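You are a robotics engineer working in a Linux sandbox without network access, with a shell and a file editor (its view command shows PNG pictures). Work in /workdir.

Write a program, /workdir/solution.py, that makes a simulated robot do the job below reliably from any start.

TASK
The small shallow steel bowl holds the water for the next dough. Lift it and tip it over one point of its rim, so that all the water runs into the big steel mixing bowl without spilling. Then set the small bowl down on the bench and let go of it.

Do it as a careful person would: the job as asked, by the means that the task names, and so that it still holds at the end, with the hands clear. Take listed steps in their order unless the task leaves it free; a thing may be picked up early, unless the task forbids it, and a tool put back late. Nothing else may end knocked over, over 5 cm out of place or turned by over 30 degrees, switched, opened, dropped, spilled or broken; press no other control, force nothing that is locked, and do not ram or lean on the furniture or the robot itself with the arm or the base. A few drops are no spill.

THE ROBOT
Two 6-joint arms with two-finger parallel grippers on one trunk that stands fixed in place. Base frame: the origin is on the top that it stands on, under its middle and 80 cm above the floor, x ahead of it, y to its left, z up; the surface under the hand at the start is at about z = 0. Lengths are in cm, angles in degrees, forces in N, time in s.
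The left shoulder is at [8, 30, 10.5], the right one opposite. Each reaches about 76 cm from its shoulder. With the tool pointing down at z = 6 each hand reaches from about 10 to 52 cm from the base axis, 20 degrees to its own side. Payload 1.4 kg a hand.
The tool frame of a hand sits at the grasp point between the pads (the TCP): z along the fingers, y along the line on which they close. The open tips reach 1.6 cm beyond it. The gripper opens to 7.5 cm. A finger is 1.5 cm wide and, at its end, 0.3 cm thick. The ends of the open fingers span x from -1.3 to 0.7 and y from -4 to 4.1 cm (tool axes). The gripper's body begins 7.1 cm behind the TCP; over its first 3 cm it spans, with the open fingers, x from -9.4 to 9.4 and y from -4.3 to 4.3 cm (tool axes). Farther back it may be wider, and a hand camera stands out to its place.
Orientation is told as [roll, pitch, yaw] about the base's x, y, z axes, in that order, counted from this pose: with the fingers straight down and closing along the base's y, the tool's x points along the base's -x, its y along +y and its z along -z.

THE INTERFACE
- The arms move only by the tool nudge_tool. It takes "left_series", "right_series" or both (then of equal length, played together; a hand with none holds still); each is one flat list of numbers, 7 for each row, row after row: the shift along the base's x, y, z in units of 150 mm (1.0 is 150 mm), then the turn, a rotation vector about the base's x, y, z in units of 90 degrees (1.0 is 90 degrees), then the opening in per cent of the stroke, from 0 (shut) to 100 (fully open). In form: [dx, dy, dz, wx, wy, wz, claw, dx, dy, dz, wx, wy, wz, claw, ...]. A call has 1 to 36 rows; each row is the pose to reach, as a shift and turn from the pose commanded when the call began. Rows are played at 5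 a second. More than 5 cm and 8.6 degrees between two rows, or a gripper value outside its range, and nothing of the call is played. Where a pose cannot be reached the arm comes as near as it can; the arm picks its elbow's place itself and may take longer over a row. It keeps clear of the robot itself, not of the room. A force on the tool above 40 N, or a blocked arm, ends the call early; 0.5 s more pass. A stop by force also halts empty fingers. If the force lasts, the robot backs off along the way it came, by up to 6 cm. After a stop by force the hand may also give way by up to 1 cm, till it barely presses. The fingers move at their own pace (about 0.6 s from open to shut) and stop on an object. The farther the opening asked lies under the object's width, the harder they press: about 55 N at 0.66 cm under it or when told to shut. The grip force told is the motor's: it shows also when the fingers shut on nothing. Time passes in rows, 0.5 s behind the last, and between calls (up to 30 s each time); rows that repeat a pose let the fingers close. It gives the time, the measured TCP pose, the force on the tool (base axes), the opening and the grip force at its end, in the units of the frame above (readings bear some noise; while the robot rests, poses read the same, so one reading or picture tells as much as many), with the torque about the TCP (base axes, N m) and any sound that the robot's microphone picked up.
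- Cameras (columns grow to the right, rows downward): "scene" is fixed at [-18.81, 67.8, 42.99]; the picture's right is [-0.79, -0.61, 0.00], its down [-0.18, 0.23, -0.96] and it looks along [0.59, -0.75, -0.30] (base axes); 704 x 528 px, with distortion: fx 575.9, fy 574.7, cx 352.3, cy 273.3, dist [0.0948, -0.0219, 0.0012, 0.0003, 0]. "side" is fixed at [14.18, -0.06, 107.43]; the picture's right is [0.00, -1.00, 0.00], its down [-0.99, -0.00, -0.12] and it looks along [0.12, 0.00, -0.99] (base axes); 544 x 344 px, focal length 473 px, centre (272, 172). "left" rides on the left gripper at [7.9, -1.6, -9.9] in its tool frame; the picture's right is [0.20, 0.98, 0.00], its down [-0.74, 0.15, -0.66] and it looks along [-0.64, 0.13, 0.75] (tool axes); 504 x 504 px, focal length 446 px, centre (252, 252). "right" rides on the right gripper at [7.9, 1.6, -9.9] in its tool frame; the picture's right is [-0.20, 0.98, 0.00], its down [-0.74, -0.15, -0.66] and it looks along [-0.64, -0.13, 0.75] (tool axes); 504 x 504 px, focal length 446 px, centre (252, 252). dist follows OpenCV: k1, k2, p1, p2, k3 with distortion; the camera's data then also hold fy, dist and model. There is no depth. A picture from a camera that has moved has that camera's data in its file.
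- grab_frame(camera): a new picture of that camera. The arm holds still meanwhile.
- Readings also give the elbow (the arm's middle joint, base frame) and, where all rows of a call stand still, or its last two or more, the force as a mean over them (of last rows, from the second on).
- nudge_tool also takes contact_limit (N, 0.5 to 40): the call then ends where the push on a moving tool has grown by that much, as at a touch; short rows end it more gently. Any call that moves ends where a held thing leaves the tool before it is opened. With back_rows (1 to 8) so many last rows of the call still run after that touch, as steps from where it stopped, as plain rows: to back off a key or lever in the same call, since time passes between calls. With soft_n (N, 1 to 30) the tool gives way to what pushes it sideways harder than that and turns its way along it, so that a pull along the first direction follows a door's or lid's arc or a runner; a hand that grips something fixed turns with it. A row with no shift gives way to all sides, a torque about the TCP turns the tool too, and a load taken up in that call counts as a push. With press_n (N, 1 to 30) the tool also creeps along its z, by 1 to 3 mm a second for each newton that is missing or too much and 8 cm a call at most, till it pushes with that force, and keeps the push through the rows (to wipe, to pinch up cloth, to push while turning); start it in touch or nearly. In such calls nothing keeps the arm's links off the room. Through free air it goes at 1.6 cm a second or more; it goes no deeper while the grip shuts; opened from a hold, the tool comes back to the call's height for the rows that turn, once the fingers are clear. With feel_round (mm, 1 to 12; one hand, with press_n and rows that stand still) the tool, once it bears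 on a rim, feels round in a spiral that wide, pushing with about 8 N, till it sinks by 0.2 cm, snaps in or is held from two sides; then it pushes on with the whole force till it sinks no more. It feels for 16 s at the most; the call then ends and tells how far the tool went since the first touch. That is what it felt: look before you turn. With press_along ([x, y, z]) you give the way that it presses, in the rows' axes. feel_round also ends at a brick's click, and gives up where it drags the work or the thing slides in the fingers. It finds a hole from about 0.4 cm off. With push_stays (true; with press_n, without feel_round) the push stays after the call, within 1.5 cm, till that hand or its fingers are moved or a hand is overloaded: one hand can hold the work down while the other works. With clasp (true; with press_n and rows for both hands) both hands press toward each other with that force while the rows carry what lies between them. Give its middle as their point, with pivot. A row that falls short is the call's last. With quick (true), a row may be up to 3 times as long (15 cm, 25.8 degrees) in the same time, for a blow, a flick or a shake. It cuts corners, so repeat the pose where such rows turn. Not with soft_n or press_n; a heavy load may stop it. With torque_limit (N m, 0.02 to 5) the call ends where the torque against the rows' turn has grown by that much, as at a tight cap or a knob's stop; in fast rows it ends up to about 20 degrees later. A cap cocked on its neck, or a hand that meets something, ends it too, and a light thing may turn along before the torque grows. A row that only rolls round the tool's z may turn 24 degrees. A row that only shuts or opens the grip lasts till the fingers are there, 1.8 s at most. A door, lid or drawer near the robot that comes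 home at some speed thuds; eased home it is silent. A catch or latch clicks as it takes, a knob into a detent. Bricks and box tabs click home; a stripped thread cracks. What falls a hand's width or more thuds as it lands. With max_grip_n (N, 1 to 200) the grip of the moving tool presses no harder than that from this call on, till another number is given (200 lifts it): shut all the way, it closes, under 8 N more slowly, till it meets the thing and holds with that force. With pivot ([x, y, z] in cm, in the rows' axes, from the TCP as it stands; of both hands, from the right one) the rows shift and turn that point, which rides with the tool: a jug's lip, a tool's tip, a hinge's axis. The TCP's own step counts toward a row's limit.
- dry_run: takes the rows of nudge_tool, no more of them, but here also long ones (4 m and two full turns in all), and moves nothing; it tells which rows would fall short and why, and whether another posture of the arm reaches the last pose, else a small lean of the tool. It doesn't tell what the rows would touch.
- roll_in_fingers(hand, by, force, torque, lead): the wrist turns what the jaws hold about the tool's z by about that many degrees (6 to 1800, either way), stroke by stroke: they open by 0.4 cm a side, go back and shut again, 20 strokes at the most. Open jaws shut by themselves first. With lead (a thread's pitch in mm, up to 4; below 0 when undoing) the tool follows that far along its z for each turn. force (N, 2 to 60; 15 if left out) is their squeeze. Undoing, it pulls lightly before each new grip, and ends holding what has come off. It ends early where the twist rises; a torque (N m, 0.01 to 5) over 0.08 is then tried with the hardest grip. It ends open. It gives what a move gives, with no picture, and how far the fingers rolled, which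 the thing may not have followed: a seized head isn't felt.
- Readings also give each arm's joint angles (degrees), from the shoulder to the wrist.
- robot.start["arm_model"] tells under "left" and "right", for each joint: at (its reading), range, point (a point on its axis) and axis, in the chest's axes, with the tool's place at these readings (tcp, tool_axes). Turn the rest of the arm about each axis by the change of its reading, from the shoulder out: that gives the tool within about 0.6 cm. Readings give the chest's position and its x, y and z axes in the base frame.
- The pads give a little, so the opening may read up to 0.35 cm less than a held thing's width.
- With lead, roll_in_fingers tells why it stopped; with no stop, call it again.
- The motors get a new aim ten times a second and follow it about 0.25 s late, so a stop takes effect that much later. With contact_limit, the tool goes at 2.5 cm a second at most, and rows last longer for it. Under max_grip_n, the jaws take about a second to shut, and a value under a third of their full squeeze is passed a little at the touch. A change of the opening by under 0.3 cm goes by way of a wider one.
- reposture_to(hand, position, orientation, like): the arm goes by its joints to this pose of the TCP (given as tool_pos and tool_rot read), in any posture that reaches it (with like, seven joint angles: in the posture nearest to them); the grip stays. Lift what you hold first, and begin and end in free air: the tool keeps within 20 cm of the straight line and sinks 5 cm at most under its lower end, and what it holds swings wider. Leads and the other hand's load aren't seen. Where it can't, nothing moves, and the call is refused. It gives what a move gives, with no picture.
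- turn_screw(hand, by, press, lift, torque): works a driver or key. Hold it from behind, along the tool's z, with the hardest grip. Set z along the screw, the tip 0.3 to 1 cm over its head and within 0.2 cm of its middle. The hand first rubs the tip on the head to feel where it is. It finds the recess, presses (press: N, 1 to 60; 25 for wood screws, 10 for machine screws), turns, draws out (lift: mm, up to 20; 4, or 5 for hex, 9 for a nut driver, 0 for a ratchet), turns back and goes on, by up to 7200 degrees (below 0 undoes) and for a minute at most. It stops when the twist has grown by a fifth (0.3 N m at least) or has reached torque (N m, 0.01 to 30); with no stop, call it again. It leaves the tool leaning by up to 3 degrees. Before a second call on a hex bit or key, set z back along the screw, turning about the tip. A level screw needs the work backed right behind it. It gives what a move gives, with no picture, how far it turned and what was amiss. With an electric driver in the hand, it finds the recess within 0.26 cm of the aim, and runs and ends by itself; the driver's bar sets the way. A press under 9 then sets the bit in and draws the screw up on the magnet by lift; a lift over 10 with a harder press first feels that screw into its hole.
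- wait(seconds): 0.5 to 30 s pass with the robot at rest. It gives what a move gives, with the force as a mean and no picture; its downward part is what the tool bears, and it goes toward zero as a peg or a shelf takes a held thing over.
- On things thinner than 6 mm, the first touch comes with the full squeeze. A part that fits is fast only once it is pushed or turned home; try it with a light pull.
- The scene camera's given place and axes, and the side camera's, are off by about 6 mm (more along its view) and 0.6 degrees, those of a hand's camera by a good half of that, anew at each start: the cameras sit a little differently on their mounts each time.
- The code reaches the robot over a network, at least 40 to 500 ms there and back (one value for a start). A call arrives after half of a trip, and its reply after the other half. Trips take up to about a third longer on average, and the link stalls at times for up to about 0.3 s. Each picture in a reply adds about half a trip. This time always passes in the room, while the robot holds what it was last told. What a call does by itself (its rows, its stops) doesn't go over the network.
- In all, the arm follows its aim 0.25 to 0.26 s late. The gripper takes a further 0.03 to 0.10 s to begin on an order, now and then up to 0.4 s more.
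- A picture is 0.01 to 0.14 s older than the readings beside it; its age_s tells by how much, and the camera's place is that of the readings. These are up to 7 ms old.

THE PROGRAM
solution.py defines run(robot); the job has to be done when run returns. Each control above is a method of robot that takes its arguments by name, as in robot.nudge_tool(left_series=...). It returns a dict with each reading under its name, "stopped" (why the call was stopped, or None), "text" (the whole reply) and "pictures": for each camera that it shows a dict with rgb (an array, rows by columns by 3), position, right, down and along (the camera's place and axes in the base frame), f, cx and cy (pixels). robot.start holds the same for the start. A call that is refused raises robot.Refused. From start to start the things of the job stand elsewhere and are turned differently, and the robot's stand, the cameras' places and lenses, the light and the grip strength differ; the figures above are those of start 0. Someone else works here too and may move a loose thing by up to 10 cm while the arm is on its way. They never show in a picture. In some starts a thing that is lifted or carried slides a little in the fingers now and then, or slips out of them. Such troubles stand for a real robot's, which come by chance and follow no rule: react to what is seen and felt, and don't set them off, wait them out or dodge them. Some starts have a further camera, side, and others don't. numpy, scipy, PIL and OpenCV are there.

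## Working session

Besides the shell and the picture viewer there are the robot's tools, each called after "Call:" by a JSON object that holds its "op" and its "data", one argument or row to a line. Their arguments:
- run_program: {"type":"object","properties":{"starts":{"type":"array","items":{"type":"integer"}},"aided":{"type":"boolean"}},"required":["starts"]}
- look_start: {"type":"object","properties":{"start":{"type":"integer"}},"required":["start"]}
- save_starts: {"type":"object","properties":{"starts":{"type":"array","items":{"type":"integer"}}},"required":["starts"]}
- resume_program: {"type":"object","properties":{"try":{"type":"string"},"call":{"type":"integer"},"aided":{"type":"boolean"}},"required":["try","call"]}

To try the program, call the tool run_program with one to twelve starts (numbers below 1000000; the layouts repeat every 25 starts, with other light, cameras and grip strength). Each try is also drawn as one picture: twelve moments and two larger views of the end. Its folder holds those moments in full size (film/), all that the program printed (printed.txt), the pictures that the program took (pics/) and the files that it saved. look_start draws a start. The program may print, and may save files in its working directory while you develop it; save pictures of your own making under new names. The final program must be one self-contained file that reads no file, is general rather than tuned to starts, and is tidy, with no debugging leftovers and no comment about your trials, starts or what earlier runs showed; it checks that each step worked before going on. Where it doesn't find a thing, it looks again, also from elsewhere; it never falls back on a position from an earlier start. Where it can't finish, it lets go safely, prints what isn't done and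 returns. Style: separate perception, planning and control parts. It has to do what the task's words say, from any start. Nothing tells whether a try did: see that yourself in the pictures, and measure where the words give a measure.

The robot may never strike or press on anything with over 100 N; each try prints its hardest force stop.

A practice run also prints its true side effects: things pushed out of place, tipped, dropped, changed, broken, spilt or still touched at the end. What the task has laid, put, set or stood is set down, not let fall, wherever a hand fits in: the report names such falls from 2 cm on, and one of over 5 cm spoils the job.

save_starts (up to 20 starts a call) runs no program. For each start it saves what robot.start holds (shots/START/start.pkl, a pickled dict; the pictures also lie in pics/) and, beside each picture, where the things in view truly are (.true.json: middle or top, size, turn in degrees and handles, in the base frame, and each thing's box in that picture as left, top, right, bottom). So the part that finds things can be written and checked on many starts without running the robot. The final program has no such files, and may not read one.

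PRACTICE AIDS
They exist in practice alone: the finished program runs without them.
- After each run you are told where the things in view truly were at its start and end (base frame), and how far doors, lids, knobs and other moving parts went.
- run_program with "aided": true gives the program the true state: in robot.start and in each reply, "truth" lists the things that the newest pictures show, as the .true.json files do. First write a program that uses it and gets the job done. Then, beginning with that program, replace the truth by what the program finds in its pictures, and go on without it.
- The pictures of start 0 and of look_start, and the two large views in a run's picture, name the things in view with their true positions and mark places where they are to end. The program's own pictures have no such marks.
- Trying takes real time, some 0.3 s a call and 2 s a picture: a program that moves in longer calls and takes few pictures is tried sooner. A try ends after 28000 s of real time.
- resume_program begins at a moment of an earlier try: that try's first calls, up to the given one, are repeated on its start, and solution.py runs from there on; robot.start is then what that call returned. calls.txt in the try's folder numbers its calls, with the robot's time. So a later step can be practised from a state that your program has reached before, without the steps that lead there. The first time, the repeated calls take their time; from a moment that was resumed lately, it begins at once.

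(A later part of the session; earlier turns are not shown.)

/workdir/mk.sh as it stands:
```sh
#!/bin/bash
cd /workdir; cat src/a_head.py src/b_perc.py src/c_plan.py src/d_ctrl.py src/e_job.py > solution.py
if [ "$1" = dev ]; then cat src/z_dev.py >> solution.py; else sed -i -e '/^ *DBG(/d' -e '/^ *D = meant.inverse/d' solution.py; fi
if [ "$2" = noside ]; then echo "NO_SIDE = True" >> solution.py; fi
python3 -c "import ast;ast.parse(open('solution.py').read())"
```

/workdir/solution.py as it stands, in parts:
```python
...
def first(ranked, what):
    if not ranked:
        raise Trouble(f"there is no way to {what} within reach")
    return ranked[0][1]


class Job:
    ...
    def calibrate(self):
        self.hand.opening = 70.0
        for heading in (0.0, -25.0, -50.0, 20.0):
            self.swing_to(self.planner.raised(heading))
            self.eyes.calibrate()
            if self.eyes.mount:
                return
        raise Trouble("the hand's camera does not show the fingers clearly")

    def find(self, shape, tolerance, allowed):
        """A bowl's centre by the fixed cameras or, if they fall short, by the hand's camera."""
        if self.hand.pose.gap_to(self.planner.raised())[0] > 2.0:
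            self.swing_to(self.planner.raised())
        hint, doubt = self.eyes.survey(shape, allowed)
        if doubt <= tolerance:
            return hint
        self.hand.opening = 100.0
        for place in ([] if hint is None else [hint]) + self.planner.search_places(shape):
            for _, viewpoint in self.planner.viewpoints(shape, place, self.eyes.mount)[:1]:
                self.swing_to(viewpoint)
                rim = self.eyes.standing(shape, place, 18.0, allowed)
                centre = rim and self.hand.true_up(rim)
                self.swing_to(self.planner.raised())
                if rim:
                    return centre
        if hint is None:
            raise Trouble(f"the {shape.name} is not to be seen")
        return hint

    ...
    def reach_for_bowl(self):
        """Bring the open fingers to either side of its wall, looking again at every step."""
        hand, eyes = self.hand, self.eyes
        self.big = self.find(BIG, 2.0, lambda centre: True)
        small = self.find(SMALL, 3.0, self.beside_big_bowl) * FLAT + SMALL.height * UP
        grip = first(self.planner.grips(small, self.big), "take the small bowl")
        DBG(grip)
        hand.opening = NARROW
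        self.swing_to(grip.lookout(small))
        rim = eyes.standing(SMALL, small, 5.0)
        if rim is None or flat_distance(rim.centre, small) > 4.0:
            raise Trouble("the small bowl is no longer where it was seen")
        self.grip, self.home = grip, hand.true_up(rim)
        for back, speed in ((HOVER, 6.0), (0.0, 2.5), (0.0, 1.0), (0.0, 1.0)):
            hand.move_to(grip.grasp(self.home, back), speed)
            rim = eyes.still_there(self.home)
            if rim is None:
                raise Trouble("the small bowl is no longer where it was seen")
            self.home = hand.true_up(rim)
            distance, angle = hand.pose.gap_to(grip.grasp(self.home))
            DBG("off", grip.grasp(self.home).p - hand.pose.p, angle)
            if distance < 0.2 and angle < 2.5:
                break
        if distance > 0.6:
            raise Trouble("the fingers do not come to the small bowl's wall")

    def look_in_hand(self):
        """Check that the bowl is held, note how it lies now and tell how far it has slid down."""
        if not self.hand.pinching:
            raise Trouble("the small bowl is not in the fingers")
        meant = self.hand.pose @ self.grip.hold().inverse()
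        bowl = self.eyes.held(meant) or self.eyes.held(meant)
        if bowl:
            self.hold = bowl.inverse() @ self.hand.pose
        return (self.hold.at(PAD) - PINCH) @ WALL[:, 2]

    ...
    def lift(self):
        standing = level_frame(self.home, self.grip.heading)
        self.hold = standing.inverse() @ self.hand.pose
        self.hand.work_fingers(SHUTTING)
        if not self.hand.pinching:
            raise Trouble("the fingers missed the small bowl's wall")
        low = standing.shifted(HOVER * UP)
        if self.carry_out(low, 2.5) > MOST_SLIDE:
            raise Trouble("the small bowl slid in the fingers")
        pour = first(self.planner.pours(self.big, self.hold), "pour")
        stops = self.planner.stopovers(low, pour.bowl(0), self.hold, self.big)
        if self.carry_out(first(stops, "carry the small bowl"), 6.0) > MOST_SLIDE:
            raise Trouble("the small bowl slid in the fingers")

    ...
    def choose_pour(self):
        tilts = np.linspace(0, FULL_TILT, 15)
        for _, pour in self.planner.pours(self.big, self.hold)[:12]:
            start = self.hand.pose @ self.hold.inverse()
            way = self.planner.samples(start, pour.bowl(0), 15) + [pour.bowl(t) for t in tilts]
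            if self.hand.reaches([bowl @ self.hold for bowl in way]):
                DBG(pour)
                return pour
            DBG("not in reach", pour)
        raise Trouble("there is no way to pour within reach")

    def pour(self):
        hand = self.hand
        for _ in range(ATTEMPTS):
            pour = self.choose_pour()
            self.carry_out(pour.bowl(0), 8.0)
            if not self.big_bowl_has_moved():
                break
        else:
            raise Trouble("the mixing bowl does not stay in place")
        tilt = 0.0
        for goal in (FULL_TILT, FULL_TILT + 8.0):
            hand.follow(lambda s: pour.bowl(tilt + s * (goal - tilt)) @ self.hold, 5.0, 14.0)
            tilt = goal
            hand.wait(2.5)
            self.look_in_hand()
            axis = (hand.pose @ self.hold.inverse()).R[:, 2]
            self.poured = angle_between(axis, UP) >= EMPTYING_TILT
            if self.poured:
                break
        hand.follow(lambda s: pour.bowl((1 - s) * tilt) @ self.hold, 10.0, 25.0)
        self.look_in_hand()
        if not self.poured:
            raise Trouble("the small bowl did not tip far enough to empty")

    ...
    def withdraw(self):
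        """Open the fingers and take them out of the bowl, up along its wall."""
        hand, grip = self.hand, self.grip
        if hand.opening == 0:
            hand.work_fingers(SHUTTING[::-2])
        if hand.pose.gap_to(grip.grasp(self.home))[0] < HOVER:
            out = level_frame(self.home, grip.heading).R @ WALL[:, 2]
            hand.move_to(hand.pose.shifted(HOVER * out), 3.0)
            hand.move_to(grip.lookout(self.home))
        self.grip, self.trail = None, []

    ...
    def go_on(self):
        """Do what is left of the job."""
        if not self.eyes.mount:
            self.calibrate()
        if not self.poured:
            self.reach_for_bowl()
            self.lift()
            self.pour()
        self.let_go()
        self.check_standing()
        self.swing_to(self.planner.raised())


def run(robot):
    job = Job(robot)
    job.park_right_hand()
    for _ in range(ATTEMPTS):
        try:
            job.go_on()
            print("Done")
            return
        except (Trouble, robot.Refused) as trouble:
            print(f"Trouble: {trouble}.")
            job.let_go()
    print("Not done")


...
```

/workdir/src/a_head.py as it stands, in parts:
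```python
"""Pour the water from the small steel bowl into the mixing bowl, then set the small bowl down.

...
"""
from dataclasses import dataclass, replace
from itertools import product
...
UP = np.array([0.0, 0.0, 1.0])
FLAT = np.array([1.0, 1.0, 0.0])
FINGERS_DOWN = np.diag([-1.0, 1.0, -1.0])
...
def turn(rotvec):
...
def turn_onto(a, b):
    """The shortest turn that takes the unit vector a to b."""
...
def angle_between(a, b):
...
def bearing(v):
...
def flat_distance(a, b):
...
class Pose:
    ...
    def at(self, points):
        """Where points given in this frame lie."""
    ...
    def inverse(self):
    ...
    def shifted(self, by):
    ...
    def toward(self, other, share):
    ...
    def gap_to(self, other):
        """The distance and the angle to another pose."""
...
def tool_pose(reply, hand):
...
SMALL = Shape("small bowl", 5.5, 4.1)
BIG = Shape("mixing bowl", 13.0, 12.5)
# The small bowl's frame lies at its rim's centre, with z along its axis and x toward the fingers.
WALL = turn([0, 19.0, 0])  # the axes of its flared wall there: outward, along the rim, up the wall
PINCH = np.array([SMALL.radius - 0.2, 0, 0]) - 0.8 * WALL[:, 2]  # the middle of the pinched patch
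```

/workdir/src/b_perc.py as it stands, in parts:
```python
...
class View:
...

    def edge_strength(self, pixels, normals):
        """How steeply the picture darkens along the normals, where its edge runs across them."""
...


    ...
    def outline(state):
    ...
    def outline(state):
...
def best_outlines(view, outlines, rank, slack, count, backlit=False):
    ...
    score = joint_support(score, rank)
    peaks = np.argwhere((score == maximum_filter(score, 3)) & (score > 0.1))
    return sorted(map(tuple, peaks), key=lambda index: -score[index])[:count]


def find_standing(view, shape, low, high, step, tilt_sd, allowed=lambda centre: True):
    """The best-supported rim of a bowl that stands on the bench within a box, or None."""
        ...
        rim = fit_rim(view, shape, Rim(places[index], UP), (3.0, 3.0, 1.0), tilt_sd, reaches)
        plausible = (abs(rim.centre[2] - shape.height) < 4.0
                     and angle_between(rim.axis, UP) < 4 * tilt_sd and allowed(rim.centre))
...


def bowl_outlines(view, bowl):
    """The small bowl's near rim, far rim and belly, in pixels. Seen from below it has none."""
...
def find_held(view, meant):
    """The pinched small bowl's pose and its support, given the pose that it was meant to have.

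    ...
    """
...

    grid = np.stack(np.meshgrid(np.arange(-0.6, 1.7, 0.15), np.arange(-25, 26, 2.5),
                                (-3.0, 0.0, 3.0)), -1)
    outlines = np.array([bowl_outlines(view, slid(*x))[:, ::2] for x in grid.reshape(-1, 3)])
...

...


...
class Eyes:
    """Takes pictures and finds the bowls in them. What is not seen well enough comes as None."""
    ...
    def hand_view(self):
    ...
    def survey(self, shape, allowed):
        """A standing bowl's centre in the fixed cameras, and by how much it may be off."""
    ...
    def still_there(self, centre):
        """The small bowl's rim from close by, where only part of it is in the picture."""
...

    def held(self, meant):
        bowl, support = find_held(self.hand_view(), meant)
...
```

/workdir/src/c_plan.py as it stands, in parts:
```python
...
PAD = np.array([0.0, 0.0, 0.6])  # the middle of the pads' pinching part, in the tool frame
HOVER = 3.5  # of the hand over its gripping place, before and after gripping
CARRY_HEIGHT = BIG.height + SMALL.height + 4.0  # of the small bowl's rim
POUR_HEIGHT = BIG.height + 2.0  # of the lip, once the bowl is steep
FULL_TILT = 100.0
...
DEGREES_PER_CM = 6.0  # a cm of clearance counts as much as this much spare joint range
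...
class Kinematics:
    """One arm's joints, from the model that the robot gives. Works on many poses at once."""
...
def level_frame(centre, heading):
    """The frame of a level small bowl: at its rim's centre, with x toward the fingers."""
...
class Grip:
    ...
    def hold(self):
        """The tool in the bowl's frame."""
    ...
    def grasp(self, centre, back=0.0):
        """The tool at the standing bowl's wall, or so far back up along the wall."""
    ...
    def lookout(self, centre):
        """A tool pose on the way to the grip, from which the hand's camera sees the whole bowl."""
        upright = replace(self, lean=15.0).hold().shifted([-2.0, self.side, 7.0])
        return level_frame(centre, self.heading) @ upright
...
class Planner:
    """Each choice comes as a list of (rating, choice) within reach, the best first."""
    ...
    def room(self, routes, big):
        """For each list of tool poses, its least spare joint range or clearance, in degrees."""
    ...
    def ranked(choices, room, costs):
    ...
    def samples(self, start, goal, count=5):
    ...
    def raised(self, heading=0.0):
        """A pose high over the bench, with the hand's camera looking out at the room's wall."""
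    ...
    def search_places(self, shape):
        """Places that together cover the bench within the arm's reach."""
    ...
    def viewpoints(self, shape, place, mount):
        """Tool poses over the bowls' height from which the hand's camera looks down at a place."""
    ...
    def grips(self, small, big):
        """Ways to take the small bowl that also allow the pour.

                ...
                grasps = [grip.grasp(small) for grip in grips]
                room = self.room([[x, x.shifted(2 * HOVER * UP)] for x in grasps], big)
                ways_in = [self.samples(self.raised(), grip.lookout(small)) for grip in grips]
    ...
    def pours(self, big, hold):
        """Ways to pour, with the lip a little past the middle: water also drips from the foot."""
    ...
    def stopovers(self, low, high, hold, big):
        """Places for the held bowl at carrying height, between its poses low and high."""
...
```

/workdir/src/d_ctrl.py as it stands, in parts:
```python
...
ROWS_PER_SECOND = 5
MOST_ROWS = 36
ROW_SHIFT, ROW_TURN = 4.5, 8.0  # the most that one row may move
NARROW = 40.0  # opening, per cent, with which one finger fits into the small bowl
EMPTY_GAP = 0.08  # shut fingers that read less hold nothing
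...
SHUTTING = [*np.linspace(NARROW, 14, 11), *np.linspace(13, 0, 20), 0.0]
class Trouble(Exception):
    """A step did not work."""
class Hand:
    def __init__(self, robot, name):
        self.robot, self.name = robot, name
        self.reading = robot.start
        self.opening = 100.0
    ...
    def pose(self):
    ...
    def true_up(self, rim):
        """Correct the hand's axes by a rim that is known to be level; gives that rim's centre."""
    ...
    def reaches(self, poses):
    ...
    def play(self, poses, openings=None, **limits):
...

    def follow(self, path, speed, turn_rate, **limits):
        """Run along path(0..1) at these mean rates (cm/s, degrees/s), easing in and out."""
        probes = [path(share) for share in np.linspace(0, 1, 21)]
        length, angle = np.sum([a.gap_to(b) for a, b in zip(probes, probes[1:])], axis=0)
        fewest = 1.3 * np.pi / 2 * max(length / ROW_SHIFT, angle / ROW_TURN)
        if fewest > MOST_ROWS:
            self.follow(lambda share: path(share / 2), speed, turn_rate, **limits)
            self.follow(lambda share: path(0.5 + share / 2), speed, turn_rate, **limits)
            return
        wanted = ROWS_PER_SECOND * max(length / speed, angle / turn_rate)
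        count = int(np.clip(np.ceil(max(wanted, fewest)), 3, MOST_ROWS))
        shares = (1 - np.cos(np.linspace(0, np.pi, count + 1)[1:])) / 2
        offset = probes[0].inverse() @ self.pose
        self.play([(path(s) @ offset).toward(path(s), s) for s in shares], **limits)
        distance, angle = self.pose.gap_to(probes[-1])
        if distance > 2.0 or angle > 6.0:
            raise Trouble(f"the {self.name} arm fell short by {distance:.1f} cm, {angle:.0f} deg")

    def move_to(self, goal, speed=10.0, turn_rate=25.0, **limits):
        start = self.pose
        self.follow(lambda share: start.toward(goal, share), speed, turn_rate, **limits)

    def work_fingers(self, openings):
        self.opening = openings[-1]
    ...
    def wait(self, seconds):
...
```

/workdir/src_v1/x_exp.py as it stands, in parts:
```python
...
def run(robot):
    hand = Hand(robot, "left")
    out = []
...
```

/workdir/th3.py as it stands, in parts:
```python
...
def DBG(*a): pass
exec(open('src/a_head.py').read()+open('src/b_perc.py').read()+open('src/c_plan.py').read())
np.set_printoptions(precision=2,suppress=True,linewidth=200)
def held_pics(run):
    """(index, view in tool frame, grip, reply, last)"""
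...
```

View /workdir/v/a.png

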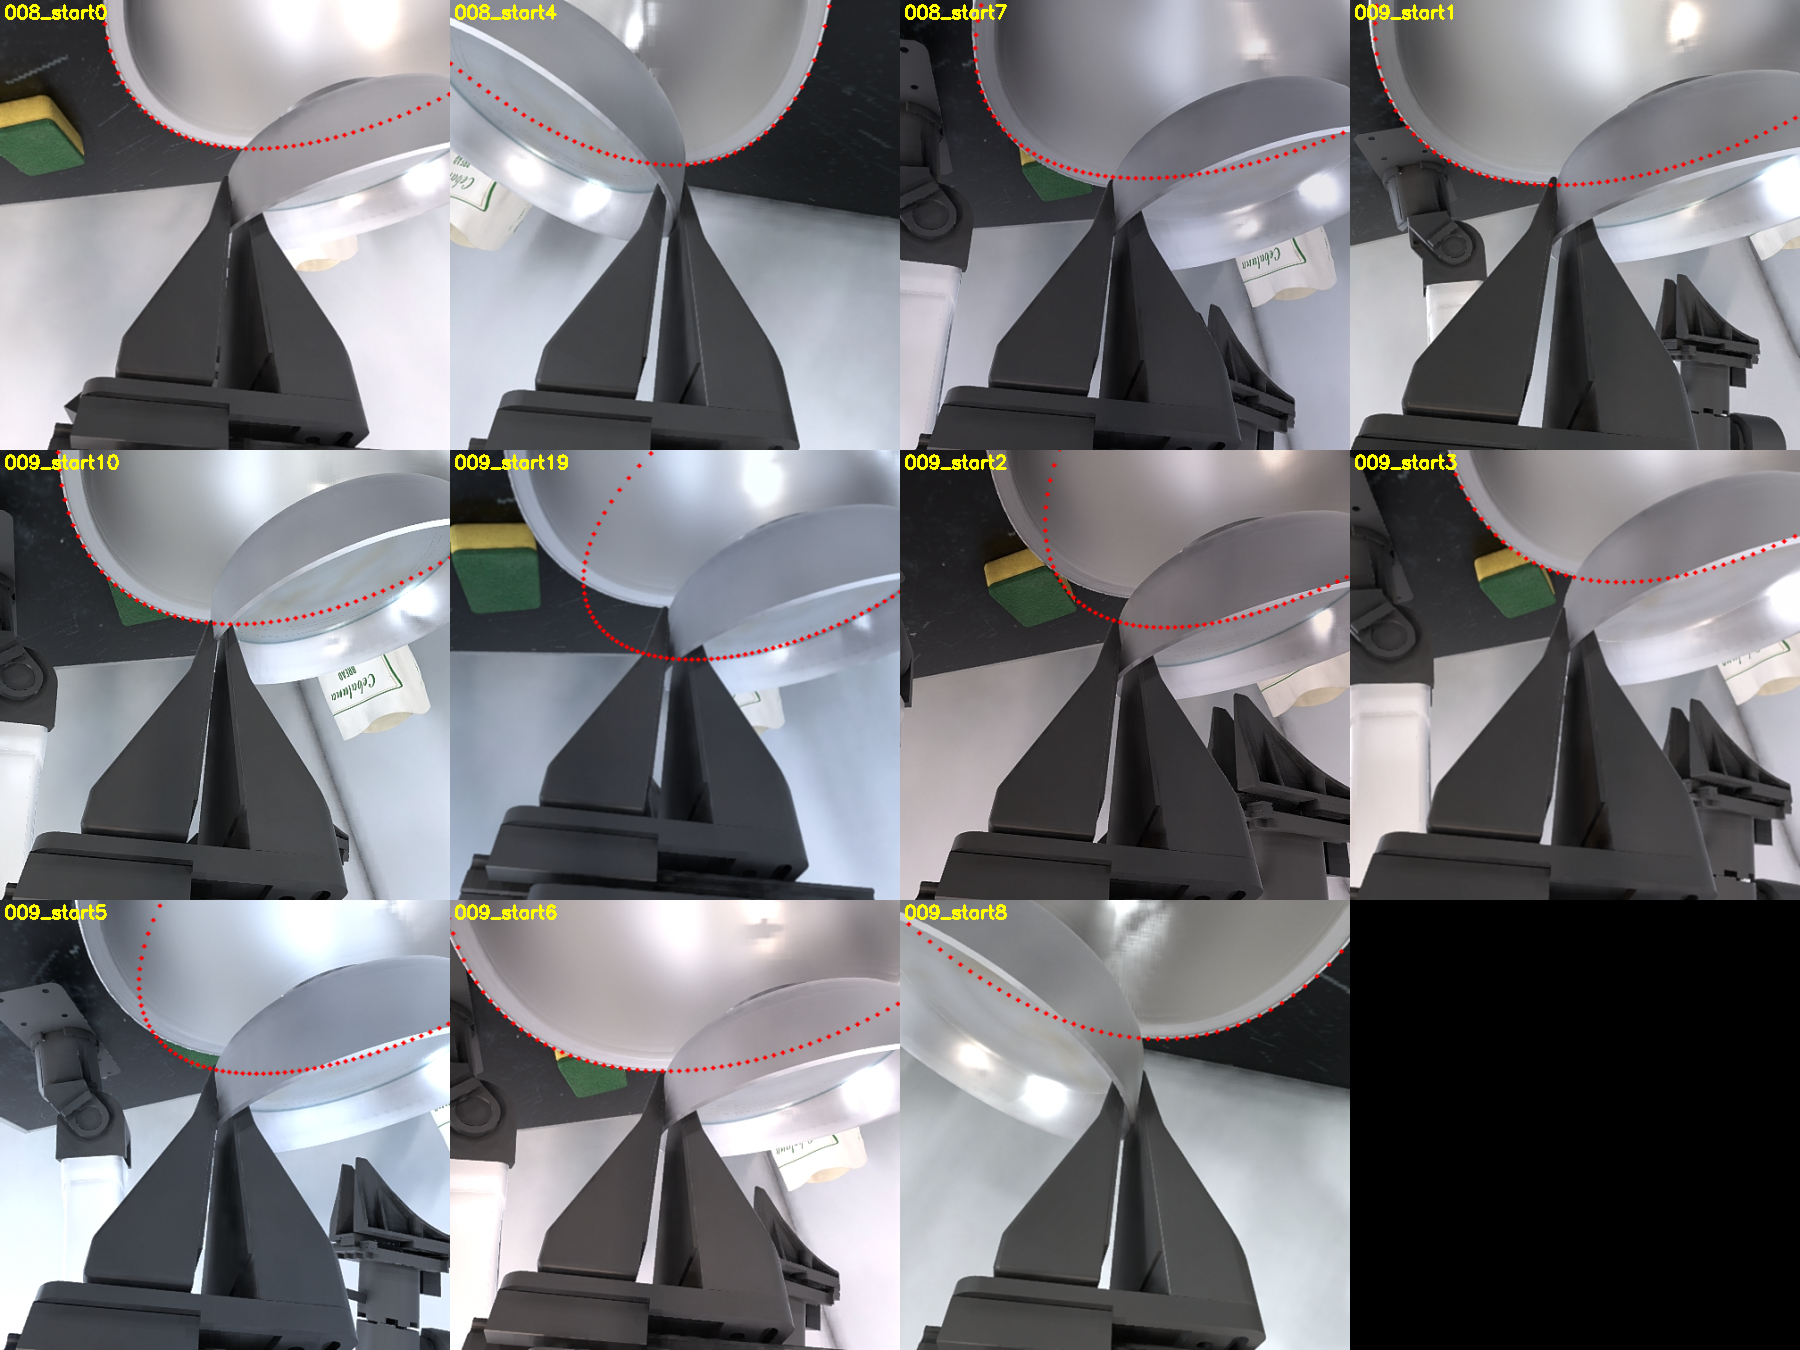

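```bash
cd /workdir && cp -r src src_v2 && python3 - <<'EOF'
def sub(path, pairs):
    s=open(path).read()
    for a,b in pairs:
        assert s.count(a)==1,(path,a,s.count(a))
        s=s.replace(a,b)
    open(path,'w').write(s)
sub('src/a_head.py',[("turn([0, 19.0, 0])","turn([0, 22.0, 0])"),("- 0.8 * WALL","- 1.6 * WALL")])
sub('src/b_perc.py',[
('''    def edge_strength(''','''    def blank(self, pixels):
        """Ignore the edges on and close round the thing that these pixels outline."""
        hull = cv2.convexHull(np.round(pixels).astype(np.int32).reshape(-1, 2))
        for gradient in (self.gx, self.gy):
            cv2.fillConvexPoly(gradient, hull, 0)
            cv2.polylines(gradient, [hull], True, 0, 24)

    def edge_strength('''),
("np.arange(-0.6, 1.7, 0.15), np.arange(-25, 26, 2.5),\n                                (-3.0, 0.0, 3.0)","np.arange(-0.6, 2.5, 0.2), np.arange(-25, 26, 2.5),\n                                (-3.0, 0.0, 3.0)"),
("plausible = (abs(rim.centre[2] - shape.height) < 4.0","plausible = (shape.height / 2 < rim.centre[2] < shape.height + 4.0"),
('''    def held(self, meant):''','''    def under_held(self, bowl, place):
        """The mixing bowl's centre, from the part of its rim that shows past the held bowl."""
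        view = self.hand_view()
        view.blank(bowl_outlines(view, bowl))
        rim = find_standing(view, BIG, place - 14.0, place + 14.0, 0.6, 2.0)
        DBG("under", rim)
        return rim.centre if rim and rim.support >= 0.11 else None

    def held(self, meant):'''),
("(score > 0.1))","(score > 0.05))"),
])
sub('src/c_plan.py',[
("HOVER = 3.5  # of the hand over its gripping place, before and after gripping\n","HOVER = 4.5  # of the open hand over its gripping place\nLOW = 3.0  # of the held bowl over its standing place\n"),
("[-2.0, self.side, 7.0]","[-1.7, self.side, 7.8]"),
("x.shifted(2 * HOVER * UP)","x.shifted(1.5 * HOVER * UP)"),
])
s=open('src/c_plan.py').read().rstrip('\n')
s+='''

    def landings(self, home, hold, big):
        """Poses in which to stand the held bowl: where it stood, unless the mixing bowl is too near."""
        away = bearing(home.p - big)
        shifts = [np.zeros(3)] + [far * turn((away + aside) * UP)[:, 0]
                                  for far in (4.0, 8.0) for aside in (-45, 0, 45)]
        spots, costs = [], []
        for shift, swivel in product(shifts, range(-60, 61, 15)):
            spots.append(Pose(home.p + shift, turn(swivel * UP) @ home.R))
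            costs.append(3.0 * np.linalg.norm(shift) + abs(swivel) / 2)
        routes = [[spot.shifted(rise * UP) @ hold for rise in (0.0, 8.0)] for spot in spots]
        gaps = flat_distance(np.array([spot.p for spot in spots]), big) - BIG.radius - SMALL.radius
        return self.ranked(spots, np.minimum(self.room(routes, big), DEGREES_PER_CM * gaps), costs)


'''
open('src/c_plan.py','w').write(s)

s=open('src/d_ctrl.py').read()
old=s[s.index('    def follow('):s.index('    def work_fingers')]
new='''    def follow(self, path, speed, turn_rate, **limits):
        """Run along path(0..1) at these top rates (cm/s, degrees/s), easing in and out."""
        probes = [path(share) for share in np.linspace(0, 1, 21)]
        length, angle = 20 * np.max([a.gap_to(b) for a, b in zip(probes, probes[1:])], axis=0)
        most = MOST_ROWS + 1 - len(RAMP)
        if max(length / ROW_SHIFT, angle / ROW_TURN) > most:
            self.follow(lambda share: path(share / 2), speed, turn_rate, **limits)
            self.follow(lambda share: path(0.5 + share / 2), speed, turn_rate, **limits)
            return
        count = np.ceil(ROWS_PER_SECOND * max(length / speed, angle / turn_rate))
        steps = np.convolve(np.ones(int(np.clip(count, 1, most))), RAMP)
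        offset = probes[0].inverse() @ self.pose
        shares = np.cumsum(steps) / steps.sum()
        self.play([(path(s) @ offset).toward(path(s), s) for s in shares], **limits)
        distance, angle = self.pose.gap_to(probes[-1])
        if distance > 2.0 or angle > 6.0:
            raise Trouble(f"the {self.name} arm fell short by {distance:.1f} cm, {angle:.0f} deg")

    def move_to(self, goal, speed=10.0, **limits):
        start = self.pose
        self.follow(lambda share: start.toward(goal, share), speed, 25.0, **limits)

'''
s=s.replace(old,new)
s=s.replace("ROW_SHIFT, ROW_TURN = 4.5, 8.0  # the most that one row may move\n","ROW_SHIFT, ROW_TURN = 4.0, 7.5  # the most that one row may move\nRAMP = np.array([1.0, 3.0, 4.0, 3.0, 1.0])  # how a change of speed is spread over rows\n")
open('src/d_ctrl.py','w').write(s)
EOF
cat > src/e_job.py <<'EOF'
# ------------------------------------------------------------------------------------------------
# The job
# ------------------------------------------------------------------------------------------------

ATTEMPTS = 10
MOST_SLIDE = 0.8  # of the full bowl down the fingers; beyond it, it is put back and gripped anew
EMPTYING_TILT = 88.0
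FULL_PACE, EMPTY_PACE = (13.0, 28.0), (18.0, 36.0)  # cm/s and degrees/s


def first(ranked, what):
    if not ranked:
        raise Trouble(f"there is no way to {what} within reach")
    return ranked[0][1]


def anywhere(centre):
    return True


class Job:
    def __init__(self, robot):
        self.robot = robot
        self.hand = Hand(robot, "left")
        self.eyes = Eyes(robot, self.hand)
        self.planner = Planner(Kinematics(robot.start, "left"))
        self.big = None  # the centre of the mixing bowl's rim
        self.home = None  # the centre of the small bowl's rim where it stands on the bench
        self.grip = None  # the grip in use, from the first look at the bowl till the hand is clear
        self.hold = None  # the tool in the held bowl's frame
        self.parked = self.poured = self.standing = False

    # Getting ready

    def swing_to(self, goal):
        self.hand.follow(self.planner.swing(self.hand.pose, goal), 15.0, 35.0)

    def raise_hand(self):
        if self.hand.pose.gap_to(self.planner.raised())[0] > 2.0:
            self.swing_to(self.planner.raised())

    def park_right_hand(self):
        """Take the idle hand up and back, away from the mixing bowl."""
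        hand = Hand(self.robot, "right", self.robot.wait(seconds=0.5))
        base = Kinematics(self.robot.start, "right").base
        hand.opening = NARROW
        tilted = turn([0, -25, 0]) @ FINGERS_DOWN
        swing = turn(bearing(hand.pose.p - base) * UP)
        hand.move_to(Pose(hand.pose.p * FLAT + 19.0 * UP - 2.0 * swing[:, 0], swing @ tilted))
        swing = turn(-10.0 * UP)
        hand.move_to(Pose(base + swing @ [28.0, 0.0, 21.0], swing @ tilted))
        self.parked = True

    def calibrate(self):
        self.hand.opening = 70.0
        for heading in (0.0, -25.0, -50.0, 20.0):
            self.swing_to(self.planner.raised(heading))
            self.eyes.calibrate()
            if self.eyes.mount:
                return
        raise Trouble("the hand's camera does not show the fingers clearly")

    def find(self, shape, tolerance, allowed):
        """A bowl's centre by the fixed cameras or, if they fall short, by the hand's camera."""
        self.raise_hand()
        hint, doubt = self.eyes.survey(shape, allowed)
        if doubt <= tolerance:
            return hint
        self.hand.opening = 100.0
        for place in ([] if hint is None else [hint]) + self.planner.search_places(shape):
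            for _, viewpoint in self.planner.viewpoints(shape, place, self.eyes.mount)[:1]:
                self.swing_to(viewpoint)
                rim = self.eyes.standing(shape, place, 18.0, allowed)
                centre = rim and self.hand.true_up(rim)
                self.raise_hand()
                if rim:
                    return centre
        if hint is None:
            raise Trouble(f"the {shape.name} is not to be seen standing on the bench")
        return hint

    def beside_big_bowl(self, centre):
        return flat_distance(centre, self.big) > BIG.radius + 2.0

    # Taking the small bowl

    def reach_for_bowl(self):
        """Bring the open fingers to either side of its wall, looking again at every step."""
        hand, eyes = self.hand, self.eyes
        self.big = self.find(BIG, 2.0, anywhere)
        small = self.find(SMALL, 3.0, self.beside_big_bowl) * FLAT + SMALL.height * UP
        grip = first(self.planner.grips(small, self.big), "take the small bowl")
        DBG(grip)
        hand.opening = NARROW
        self.swing_to(grip.lookout(small))
        rim = eyes.standing(SMALL, small, 5.0)
        if rim is None or flat_distance(rim.centre, small) > 4.0:
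            raise Trouble("the small bowl is no longer where it was seen")
        self.grip, self.home = grip, hand.true_up(rim)
        for back, speed in ((HOVER, 6.0), (0.0, 3.0), (0.0, 1.0), (0.0, 1.0)):
            hand.move_to(grip.grasp(self.home, back), speed)
            rim = eyes.still_there(self.home)
            if rim is None:
                raise Trouble("the small bowl is no longer where it was seen")
            self.home = hand.true_up(rim)
            distance, angle = hand.pose.gap_to(grip.grasp(self.home))
            DBG("off", grip.grasp(self.home).p - hand.pose.p, angle)
            if distance < 0.2 and angle < 2.5:
                break
        if distance > 0.6:
            raise Trouble("the fingers do not come to the small bowl's wall")

    @property
    def bowl(self):
        return self.hand.pose @ self.hold.inverse()

    def look_in_hand(self):
        """Check that the bowl is held, note how it lies now and tell how far it has slid down."""
        if not self.hand.pinching:
            raise Trouble("the small bowl is no longer in the fingers")
        meant = self.hand.pose @ self.grip.hold().inverse()
        bowl = self.eyes.held(meant) or self.eyes.held(meant)
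        if bowl:
            self.hold = bowl.inverse() @ self.hand.pose
        return (self.hold.at(PAD) - PINCH) @ WALL[:, 2]

    def carry(self, goal, pace):
        path = self.planner.swing(self.bowl, goal)
        self.hand.follow(lambda share: path(share) @ self.hold, *pace)

    def carry_full(self, goal, pace=FULL_PACE):
        self.carry(goal, pace)
        if self.look_in_hand() > MOST_SLIDE:
            raise Trouble("the small bowl has slid too far down the fingers")

    def lift(self):
        standing = level_frame(self.home, self.grip.heading)
        low = standing.shifted(LOW * UP)
        self.hold = standing.inverse() @ self.hand.pose
        pour = first(self.planner.pours(self.big, self.hold), "pour")
        stops = self.planner.stopovers(low, pour.bowl(0), self.hold, self.big)
        stop = first(stops, "carry the small bowl")
        self.hand.work_fingers(SHUTTING)
        if not self.hand.pinching:
            raise Trouble("the fingers missed the small bowl's wall")
        self.standing = False
        self.carry_full(low, (3.5, 10.0))
        self.carry_full(stop)

    # Pouring

    def big_bowl_has_moved(self):
        centre, doubt = self.eyes.survey(BIG, anywhere)
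        if doubt > 2.0:
            centre, doubt = self.eyes.under_held(self.bowl, self.big), 3.0
        if centre is None:
            raise Trouble("the mixing bowl is no longer where it was seen")
        moved = flat_distance(centre, self.big) > 1.0 + doubt
        if moved:
            self.big = centre
        return moved

    def choose_pour(self):
        tilts = np.linspace(0, FULL_TILT, 15)
        for _, pour in self.planner.pours(self.big, self.hold)[:12]:
            way = self.planner.samples(self.bowl, pour.bowl(0), 15) + [pour.bowl(t) for t in tilts]
            if self.hand.reaches([bowl @ self.hold for bowl in way]):
                DBG(pour)
                return pour
            DBG("not in reach", pour)
        raise Trouble("there is no way to pour within reach")

    def tip(self, pour, start, end, pace):
        self.hand.follow(lambda share: pour.bowl(start + share * (end - start)) @ self.hold, *pace)

    def pour(self):
        for _ in range(3):
            pour = self.choose_pour()
            self.carry_full(pour.bowl(0))
            if not self.big_bowl_has_moved():
                break
        else:
            raise Trouble("the mixing bowl does not stay in place")
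        for start, tilt in ((0.0, FULL_TILT), (FULL_TILT, FULL_TILT + 8.0)):
            self.tip(pour, start, tilt, (6.0, 15.0))
            self.hand.wait(1.5)
            self.look_in_hand()
            self.poured = angle_between(self.bowl.R[:, 2], UP) >= EMPTYING_TILT
            if self.poured:
                break
        self.tip(pour, tilt, 0.0, EMPTY_PACE)
        if not self.poured:
            raise Trouble("the small bowl did not tip far enough to empty")

    # Letting go

    def set_down(self):
        """Bring the held bowl level and clear of the mixing bowl, and stand it on the bench."""
        planner, pace = self.planner, EMPTY_PACE if self.poured else FULL_PACE
        home = level_frame(self.home, self.grip.heading)
        spot = first(planner.landings(home, self.hold, self.big), "set the small bowl down")
        self.home, self.grip = spot.p, replace(self.grip, heading=bearing(spot.R[:, 0]))
        low = spot.shifted(LOW * UP)
        if angle_between(self.bowl.R[:, 2], UP) > 15.0:
            level = turn_onto(self.bowl.R[:, 2], UP) @ self.bowl.R
            self.carry(Pose(self.bowl.p * FLAT + CARRY_HEIGHT * UP, level), FULL_PACE)
        if flat_distance(self.bowl.p, low.p) > 15.0:
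            stops = planner.stopovers(low, self.bowl, self.hold, self.big)
            self.carry(first(stops, "carry the small bowl back"), pace)
            self.look_in_hand()
        self.carry(low, pace)
        self.look_in_hand()
        self.carry(spot.shifted(-0.1 * UP), (2.5, 10.0))

    def withdraw(self):
        """Open the fingers and take them out of the bowl, up along its wall."""
        hand, grip = self.hand, self.grip
        if hand.gap < 2.0:
            hand.work_fingers(SHUTTING[::-2])
        if hand.gap < 2.0:
            raise Trouble("the fingers do not open")
        distance = hand.pose.gap_to(grip.grasp(self.home))[0]
        if distance < HOVER:
            out = level_frame(self.home, grip.heading).R @ WALL[:, 2]
            hand.move_to(hand.pose.shifted(HOVER * out), 3.5)
        if distance < 2 * HOVER:
            hand.move_to(grip.lookout(self.home))
        self.grip = None

    def let_go(self):
        if self.hand.pinching:
            self.set_down()
        if self.grip:
            self.withdraw()

    def let_go_here(self):
        """The last resort: lower the bowl where it is till it rests on something, and open."""
        hand = self.hand
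        if hand.pinching:
            drop = self.bowl.p[2] - self.home[2]
            with suppress(Trouble):
                hand.move_to(hand.pose.shifted(-drop * UP), 2.5, contact_limit=8.0)
        hand.work_fingers(SHUTTING[::-2])
        hand.move_to(hand.pose.shifted(2 * HOVER * UP), 3.5)

    def check_standing(self):
        if self.eyes.standing(SMALL, self.home, 5.0) is None:
            self.find(SMALL, 100.0, self.beside_big_bowl)
        self.standing = True

    def go_on(self):
        """Do what is left of the job."""
        self.let_go()
        if not self.parked:
            self.park_right_hand()
        if not self.eyes.mount:
            self.calibrate()
        if not self.poured:
            self.reach_for_bowl()
            self.lift()
            self.pour()
            self.let_go()
        self.check_standing()
        self.raise_hand()


def works(step, robot):
    try:
        step()
    except (Trouble, robot.Refused) as trouble:
        print(f"Trouble: {trouble}.")
        return False
    return True


def run(robot):
    job = Job(robot)
    if any(works(job.go_on, robot) for _ in range(ATTEMPTS)):
        print("Done: the water is poured and the small bowl stands on the bench.")
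        return
    clear = works(job.let_go, robot) or works(job.let_go_here, robot)
    for done, step in ((job.poured, "pouring the water into the mixing bowl"),
                       (job.standing, "seeing the emptied small bowl stand on the bench"),
                       (clear and works(job.raise_hand, robot), "taking the hand clear")):
        if not done:
            print(f"Not done: {step}.")


EOF
python3 - <<'EOF'
def sub(path, pairs):
    s=open(path).read()
    for a,b in pairs:
        assert s.count(a)==1,(path,a,s.count(a))
        s=s.replace(a,b)
    open(path,'w').write(s)
sub('/workdir/src/a_head.py',[("from dataclasses","from contextlib import suppress\nfrom dataclasses")])
sub('/workdir/src/d_ctrl.py',[("def __init__(self, robot, name):","def __init__(self, robot, name, reading):"),("self.reading = robot.start","self.reading = reading")])
sub('/workdir/src/e_job.py',[('Hand(robot, "left")','Hand(robot, "left", robot.start)'),("        self.standing = False\n        self.carry_full(low","        self.carry_full(low")])
EOF
cat > tb.py <<'EOF'
import pickle,time,glob,sys,re
from mont import mont
import th3
from th3 import *
src=open('src/a_head.py').read().replace('22.0, 0]','19.0, 0]').replace('1.6 * WALL','0.8 * WALL')
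exec(src+open('src/b_perc.py').read()+open('src/c_plan.py').read(),th3.__dict__)
from th3 import *
for run in sorted(glob.glob('runs/00[89]_*')):
    for i,v,g,o,last in held_pics(run):
        tr={t['name'][:5]:t for t in o['truth']}
        if 'small' in tr and tr['small']['tilt']<20 and flat_distance(np.array(tr['small']['centre']),np.array(tr['steel']['centre']))<10:
            b,s=find_held(v,g.hold().inverse());v.blank(bowl_outlines(v,b))
            v.pose=tool_pose(last,'left')@v.pose
            c=np.array(tr['steel']['centre']);c[2]=12.5
            out=[]
            for off in ((0,0,0),(7,7,0),(-7,7,0),(0,-10,0),(22,0,0),(0,-22,0)):
                p=c+off
                r=find_standing(v,BIG,p-14,p+14,0.6,2.0)
                out.append(r and '%s %.2f'%((r.centre-c)[:2].round(1),r.support))
            print(run,i,out)
EOF
python3 tb.py; ./mk.sh dev
```

```text
runs/008_start0 41 ['[1.  0.5] 0.19', '[1.  0.5] 0.19', '[1.  0.4] 0.19', '[1.  0.5] 0.19', None, '[-12.4 -29.6] 0.14']
runs/008_start0 47 ['[1.  0.4] 0.19', '[1.  0.5] 0.19', '[1.  0.4] 0.19', '[1.  0.5] 0.19', None, '[-12.  -30.2] 0.14']
runs/008_start4 20 ['[ 0.2 -1.9] 0.13', '[ 0.6 -2.1] 0.11', '[ 0.3 -2. ] 0.12', '[ 0.6 -2.1] 0.12', '[29.4  9.8] 0.16', None]
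runs/008_start4 26 ['[ 0.7 -1.9] 0.11', '[ 0.5 -1.8] 0.11', '[ 0.6 -1.9] 0.11', '[ 1.  -2.1] 0.09', '[30.9  7.4] 0.18', None]
runs/008_start7 20 ['[-0.7 -2.5] 0.14', '[-0.3 -3.8] 0.13', '[-0.5 -3.2] 0.14', '[-0.7 -2.7] 0.14', None, '[ -6.3 -24.9] 0.10']
runs/008_start7 26 ['[-0.6 -1.9] 0.16', '[-0.5 -2.2] 0.13', '[-0.6 -2.2] 0.15', '[-0.6 -2. ] 0.15', None, '[  9.1 -34.7] 0.11']
runs/009_start1 20 ['[-1.2 -2.7] 0.19', '[-1.1 -2.1] 0.20', '[-1.2 -2.5] 0.18', '[-1.1 -2.2] 0.19', None, '[ -6.9 -34.3] 0.14']
runs/009_start1 26 ['[-1.1 -2.5] 0.18', '[-1.1 -2.5] 0.18', '[-1.1 -2.5] 0.18', '[-1.1 -2.3] 0.18', None, '[ -4.6 -35.2] 0.20']
runs/009_start10 20 ['[ 0.4 -1.1] 0.20', '[ 0.4 -1.1] 0.20', '[ 0.4 -1.2] 0.20', '[ 0.4 -1. ] 0.20', None, '[ -9.  -32.7] 0.15']
runs/009_start10 26 ['[ 0.5 -1.1] 0.17', '[ 0.5 -1.1] 0.17', '[ 0.5 -1.1] 0.17', '[ 0.5 -1.1] 0.17', None, '[ -4.6 -34.3] 0.17']
runs/009_start19 23 ['[ 0.9 -0.5] 0.20', '[ 0.9 -0.5] 0.20', '[ 0.9 -0.5] 0.20', '[ 0.9 -0.5] 0.20', '[ 12.9 -13.1] 0.04', '[-10.3 -31.7] 0.13']
runs/009_start19 29 ['[ 0.9 -0.6] 0.19', '[ 0.9 -0.5] 0.19', '[ 0.9 -0.6] 0.19', '[ 0.9 -0.5] 0.19', '[ 12.2 -10.8] 0.04', '[-10.  -32.6] 0.13']
runs/009_start2 20 ['[0.8 0.5] 0.16', '[0.8 0.3] 0.16', '[0.8 0.3] 0.17', '[0.8 0.4] 0.17', None, '[-11.6 -28.8] 0.07']
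runs/009_start2 26 ['[0.9 0.5] 0.16', '[0.9 0.4] 0.16', '[0.9 0.5] 0.16', '[0.9 0.4] 0.16', None, '[  9.8 -36.1] 0.13']
runs/009_start3 20 ['[1.2 0.6] 0.14', '[1.2 0.6] 0.14', '[1.2 0.7] 0.14', '[1.2 0.6] 0.14', None, '[-10.1 -21.6] 0.10']
runs/009_start3 26 ['[1.2 0.4] 0.12', '[1.2 0.7] 0.12', '[1.2 0.6] 0.12', '[1.2 0.7] 0.12', None, '[-11.9 -31.7] 0.13']
runs/009_start5 22 ['[-0.1 -0.6] 0.18', '[-0.  -0.5] 0.18', '[-0.  -0.5] 0.18', '[-0.1 -0.5] 0.18', None, '[ -9.  -21.6] 0.12']
runs/009_start5 28 ['[-0.  -0.5] 0.17', '[-0.  -0.5] 0.18', '[-0.  -0.5] 0.18', '[-0.  -0.5] 0.18', None, '[ -8.9 -21.3] 0.11']
runs/009_start6 22 ['[-0.7 -2.9] 0.20', '[-0.7 -2.8] 0.20', '[-0.7 -2.9] 0.20', '[-0.8 -2.8] 0.20', None, '[-12.9 -24.7] 0.10']
runs/009_start6 28 ['[-0.9 -2.1] 0.20', '[-0.9 -1.9] 0.22', '[-0.8 -2.5] 0.20', '[-0.9 -2.2] 0.20', None, '[-12.5 -32.7] 0.09']
runs/009_start8 22 ['[-0.2  0.6] 0.13', '[-0.2  0.6] 0.12', '[-0.1  0.6] 0.13', '[-0.2  0.7] 0.14', '[25.9  8.2] 0.11', None]
runs/009_start8 28 ['[0.3 0.7] 0.15', '[0.2 0.7] 0.15', '[0.  0.8] 0.14', '[-0.1  0.9] 0.13', '[25.7  8.4] 0.12', None]
```

```bash
cd /workdir && python3 - <<'EOF'
s=open('src/b_perc.py').read()
s=s.replace('''        rim = find_standing(view, BIG, place - 14.0, place + 14.0, 0.6, 2.0)
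''','''        rim = find_standing(view, BIG, place - 13.0, place + 13.0, 0.6, 2.0,
                            lambda centre: flat_distance(centre, place) < 13.0)
''').replace("rim.support >= 0.11","rim.support >= 0.09")
open('src/b_perc.py','w').write(s)
EOF
./mk.sh dev
cat > sm.py <<'EOF'
import sys,re
# compact summary of dev runs
for run in sys.argv[1:]:
    print('==',run);out=[];gap='';t=''
    for l in open(run+'/printed.txt'):
        l=l.rstrip()
        m=re.match(r'\s+\[(\d+) t(\d+)\].*gap ([\d.-]+) F (\[.*?\]) (.*)',l)
        if m:
            t,gap=m.group(2),m.group(3)
            if m.group(5).strip(): out.append('\n !%s %s\n'%(m.group(1),m.group(5)[:110]))
            continue
        m=re.match(r"\s+\[(\d+) pic \w+\] (.*)",l)
        if m:
            tr=dict((a,(b,c)) for a,b,c in eval(m.group(2) or '[]'));idx=m.group(1)
            for k in tr:
                if k in globals().setdefault('prev'+run,{}) and k=='steel' and max(abs(x-y) for x,y in zip(tr[k][0],globals()['prev'+run][k][0]))>0.6: out.append('\n MOVED big %s\n'%(tr[k],))
                globals()['prev'+run][k]=tr[k]
            continue
        m=re.match(r'\s+held ([\d.]+) shift \[(.*?)\] rot \[(.*?)\]',l)
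        if m:
            s=[float(x) for x in m.group(2).split()];r=[float(x) for x in m.group(3).split()]
            out.append('[#%s t%s g%s s%s dn%.1f pv%.0f sg%.0f T%s]'%(idx,t,gap,m.group(1),-s[2],r[0],r[1],tr.get('small',('','?'))[1]));continue
        m=re.match(r'\s+(near|standing small bowl|standing mixing bowl|under|survey \w+ \w+) .*\] ([\d.]+)( \[.*)?$',l)
        if m:
            c=re.search(r'\[(.*?)\]',l).group(1).split()
            k='steel' if ('mixing' in l or 'under' in l) else 'small'
            e=''
            if k in tr and m.group(1)!='near': e='(%.1f,%.1f)'%(float(c[0])-tr[k][0][0],float(c[1])-tr[k][0][1])
            out.append('%s:%s%s'%(''.join(w[:3] for w in m.group(1).split()[:3]),m.group(2),e));continue
        m=re.match(r'\s+Grip\(side=(-?\d), lean=(\d+)',l)
        if m: out.append('G(%s,%s)'%m.groups());continue
        if re.match(r'\s+(off|Pour|mount)',l): continue
        out.append('\n '+l.strip()[:150]+' @%s\n'%t)
    print(' '.join(out))
EOF
```

```text
(no output)
```

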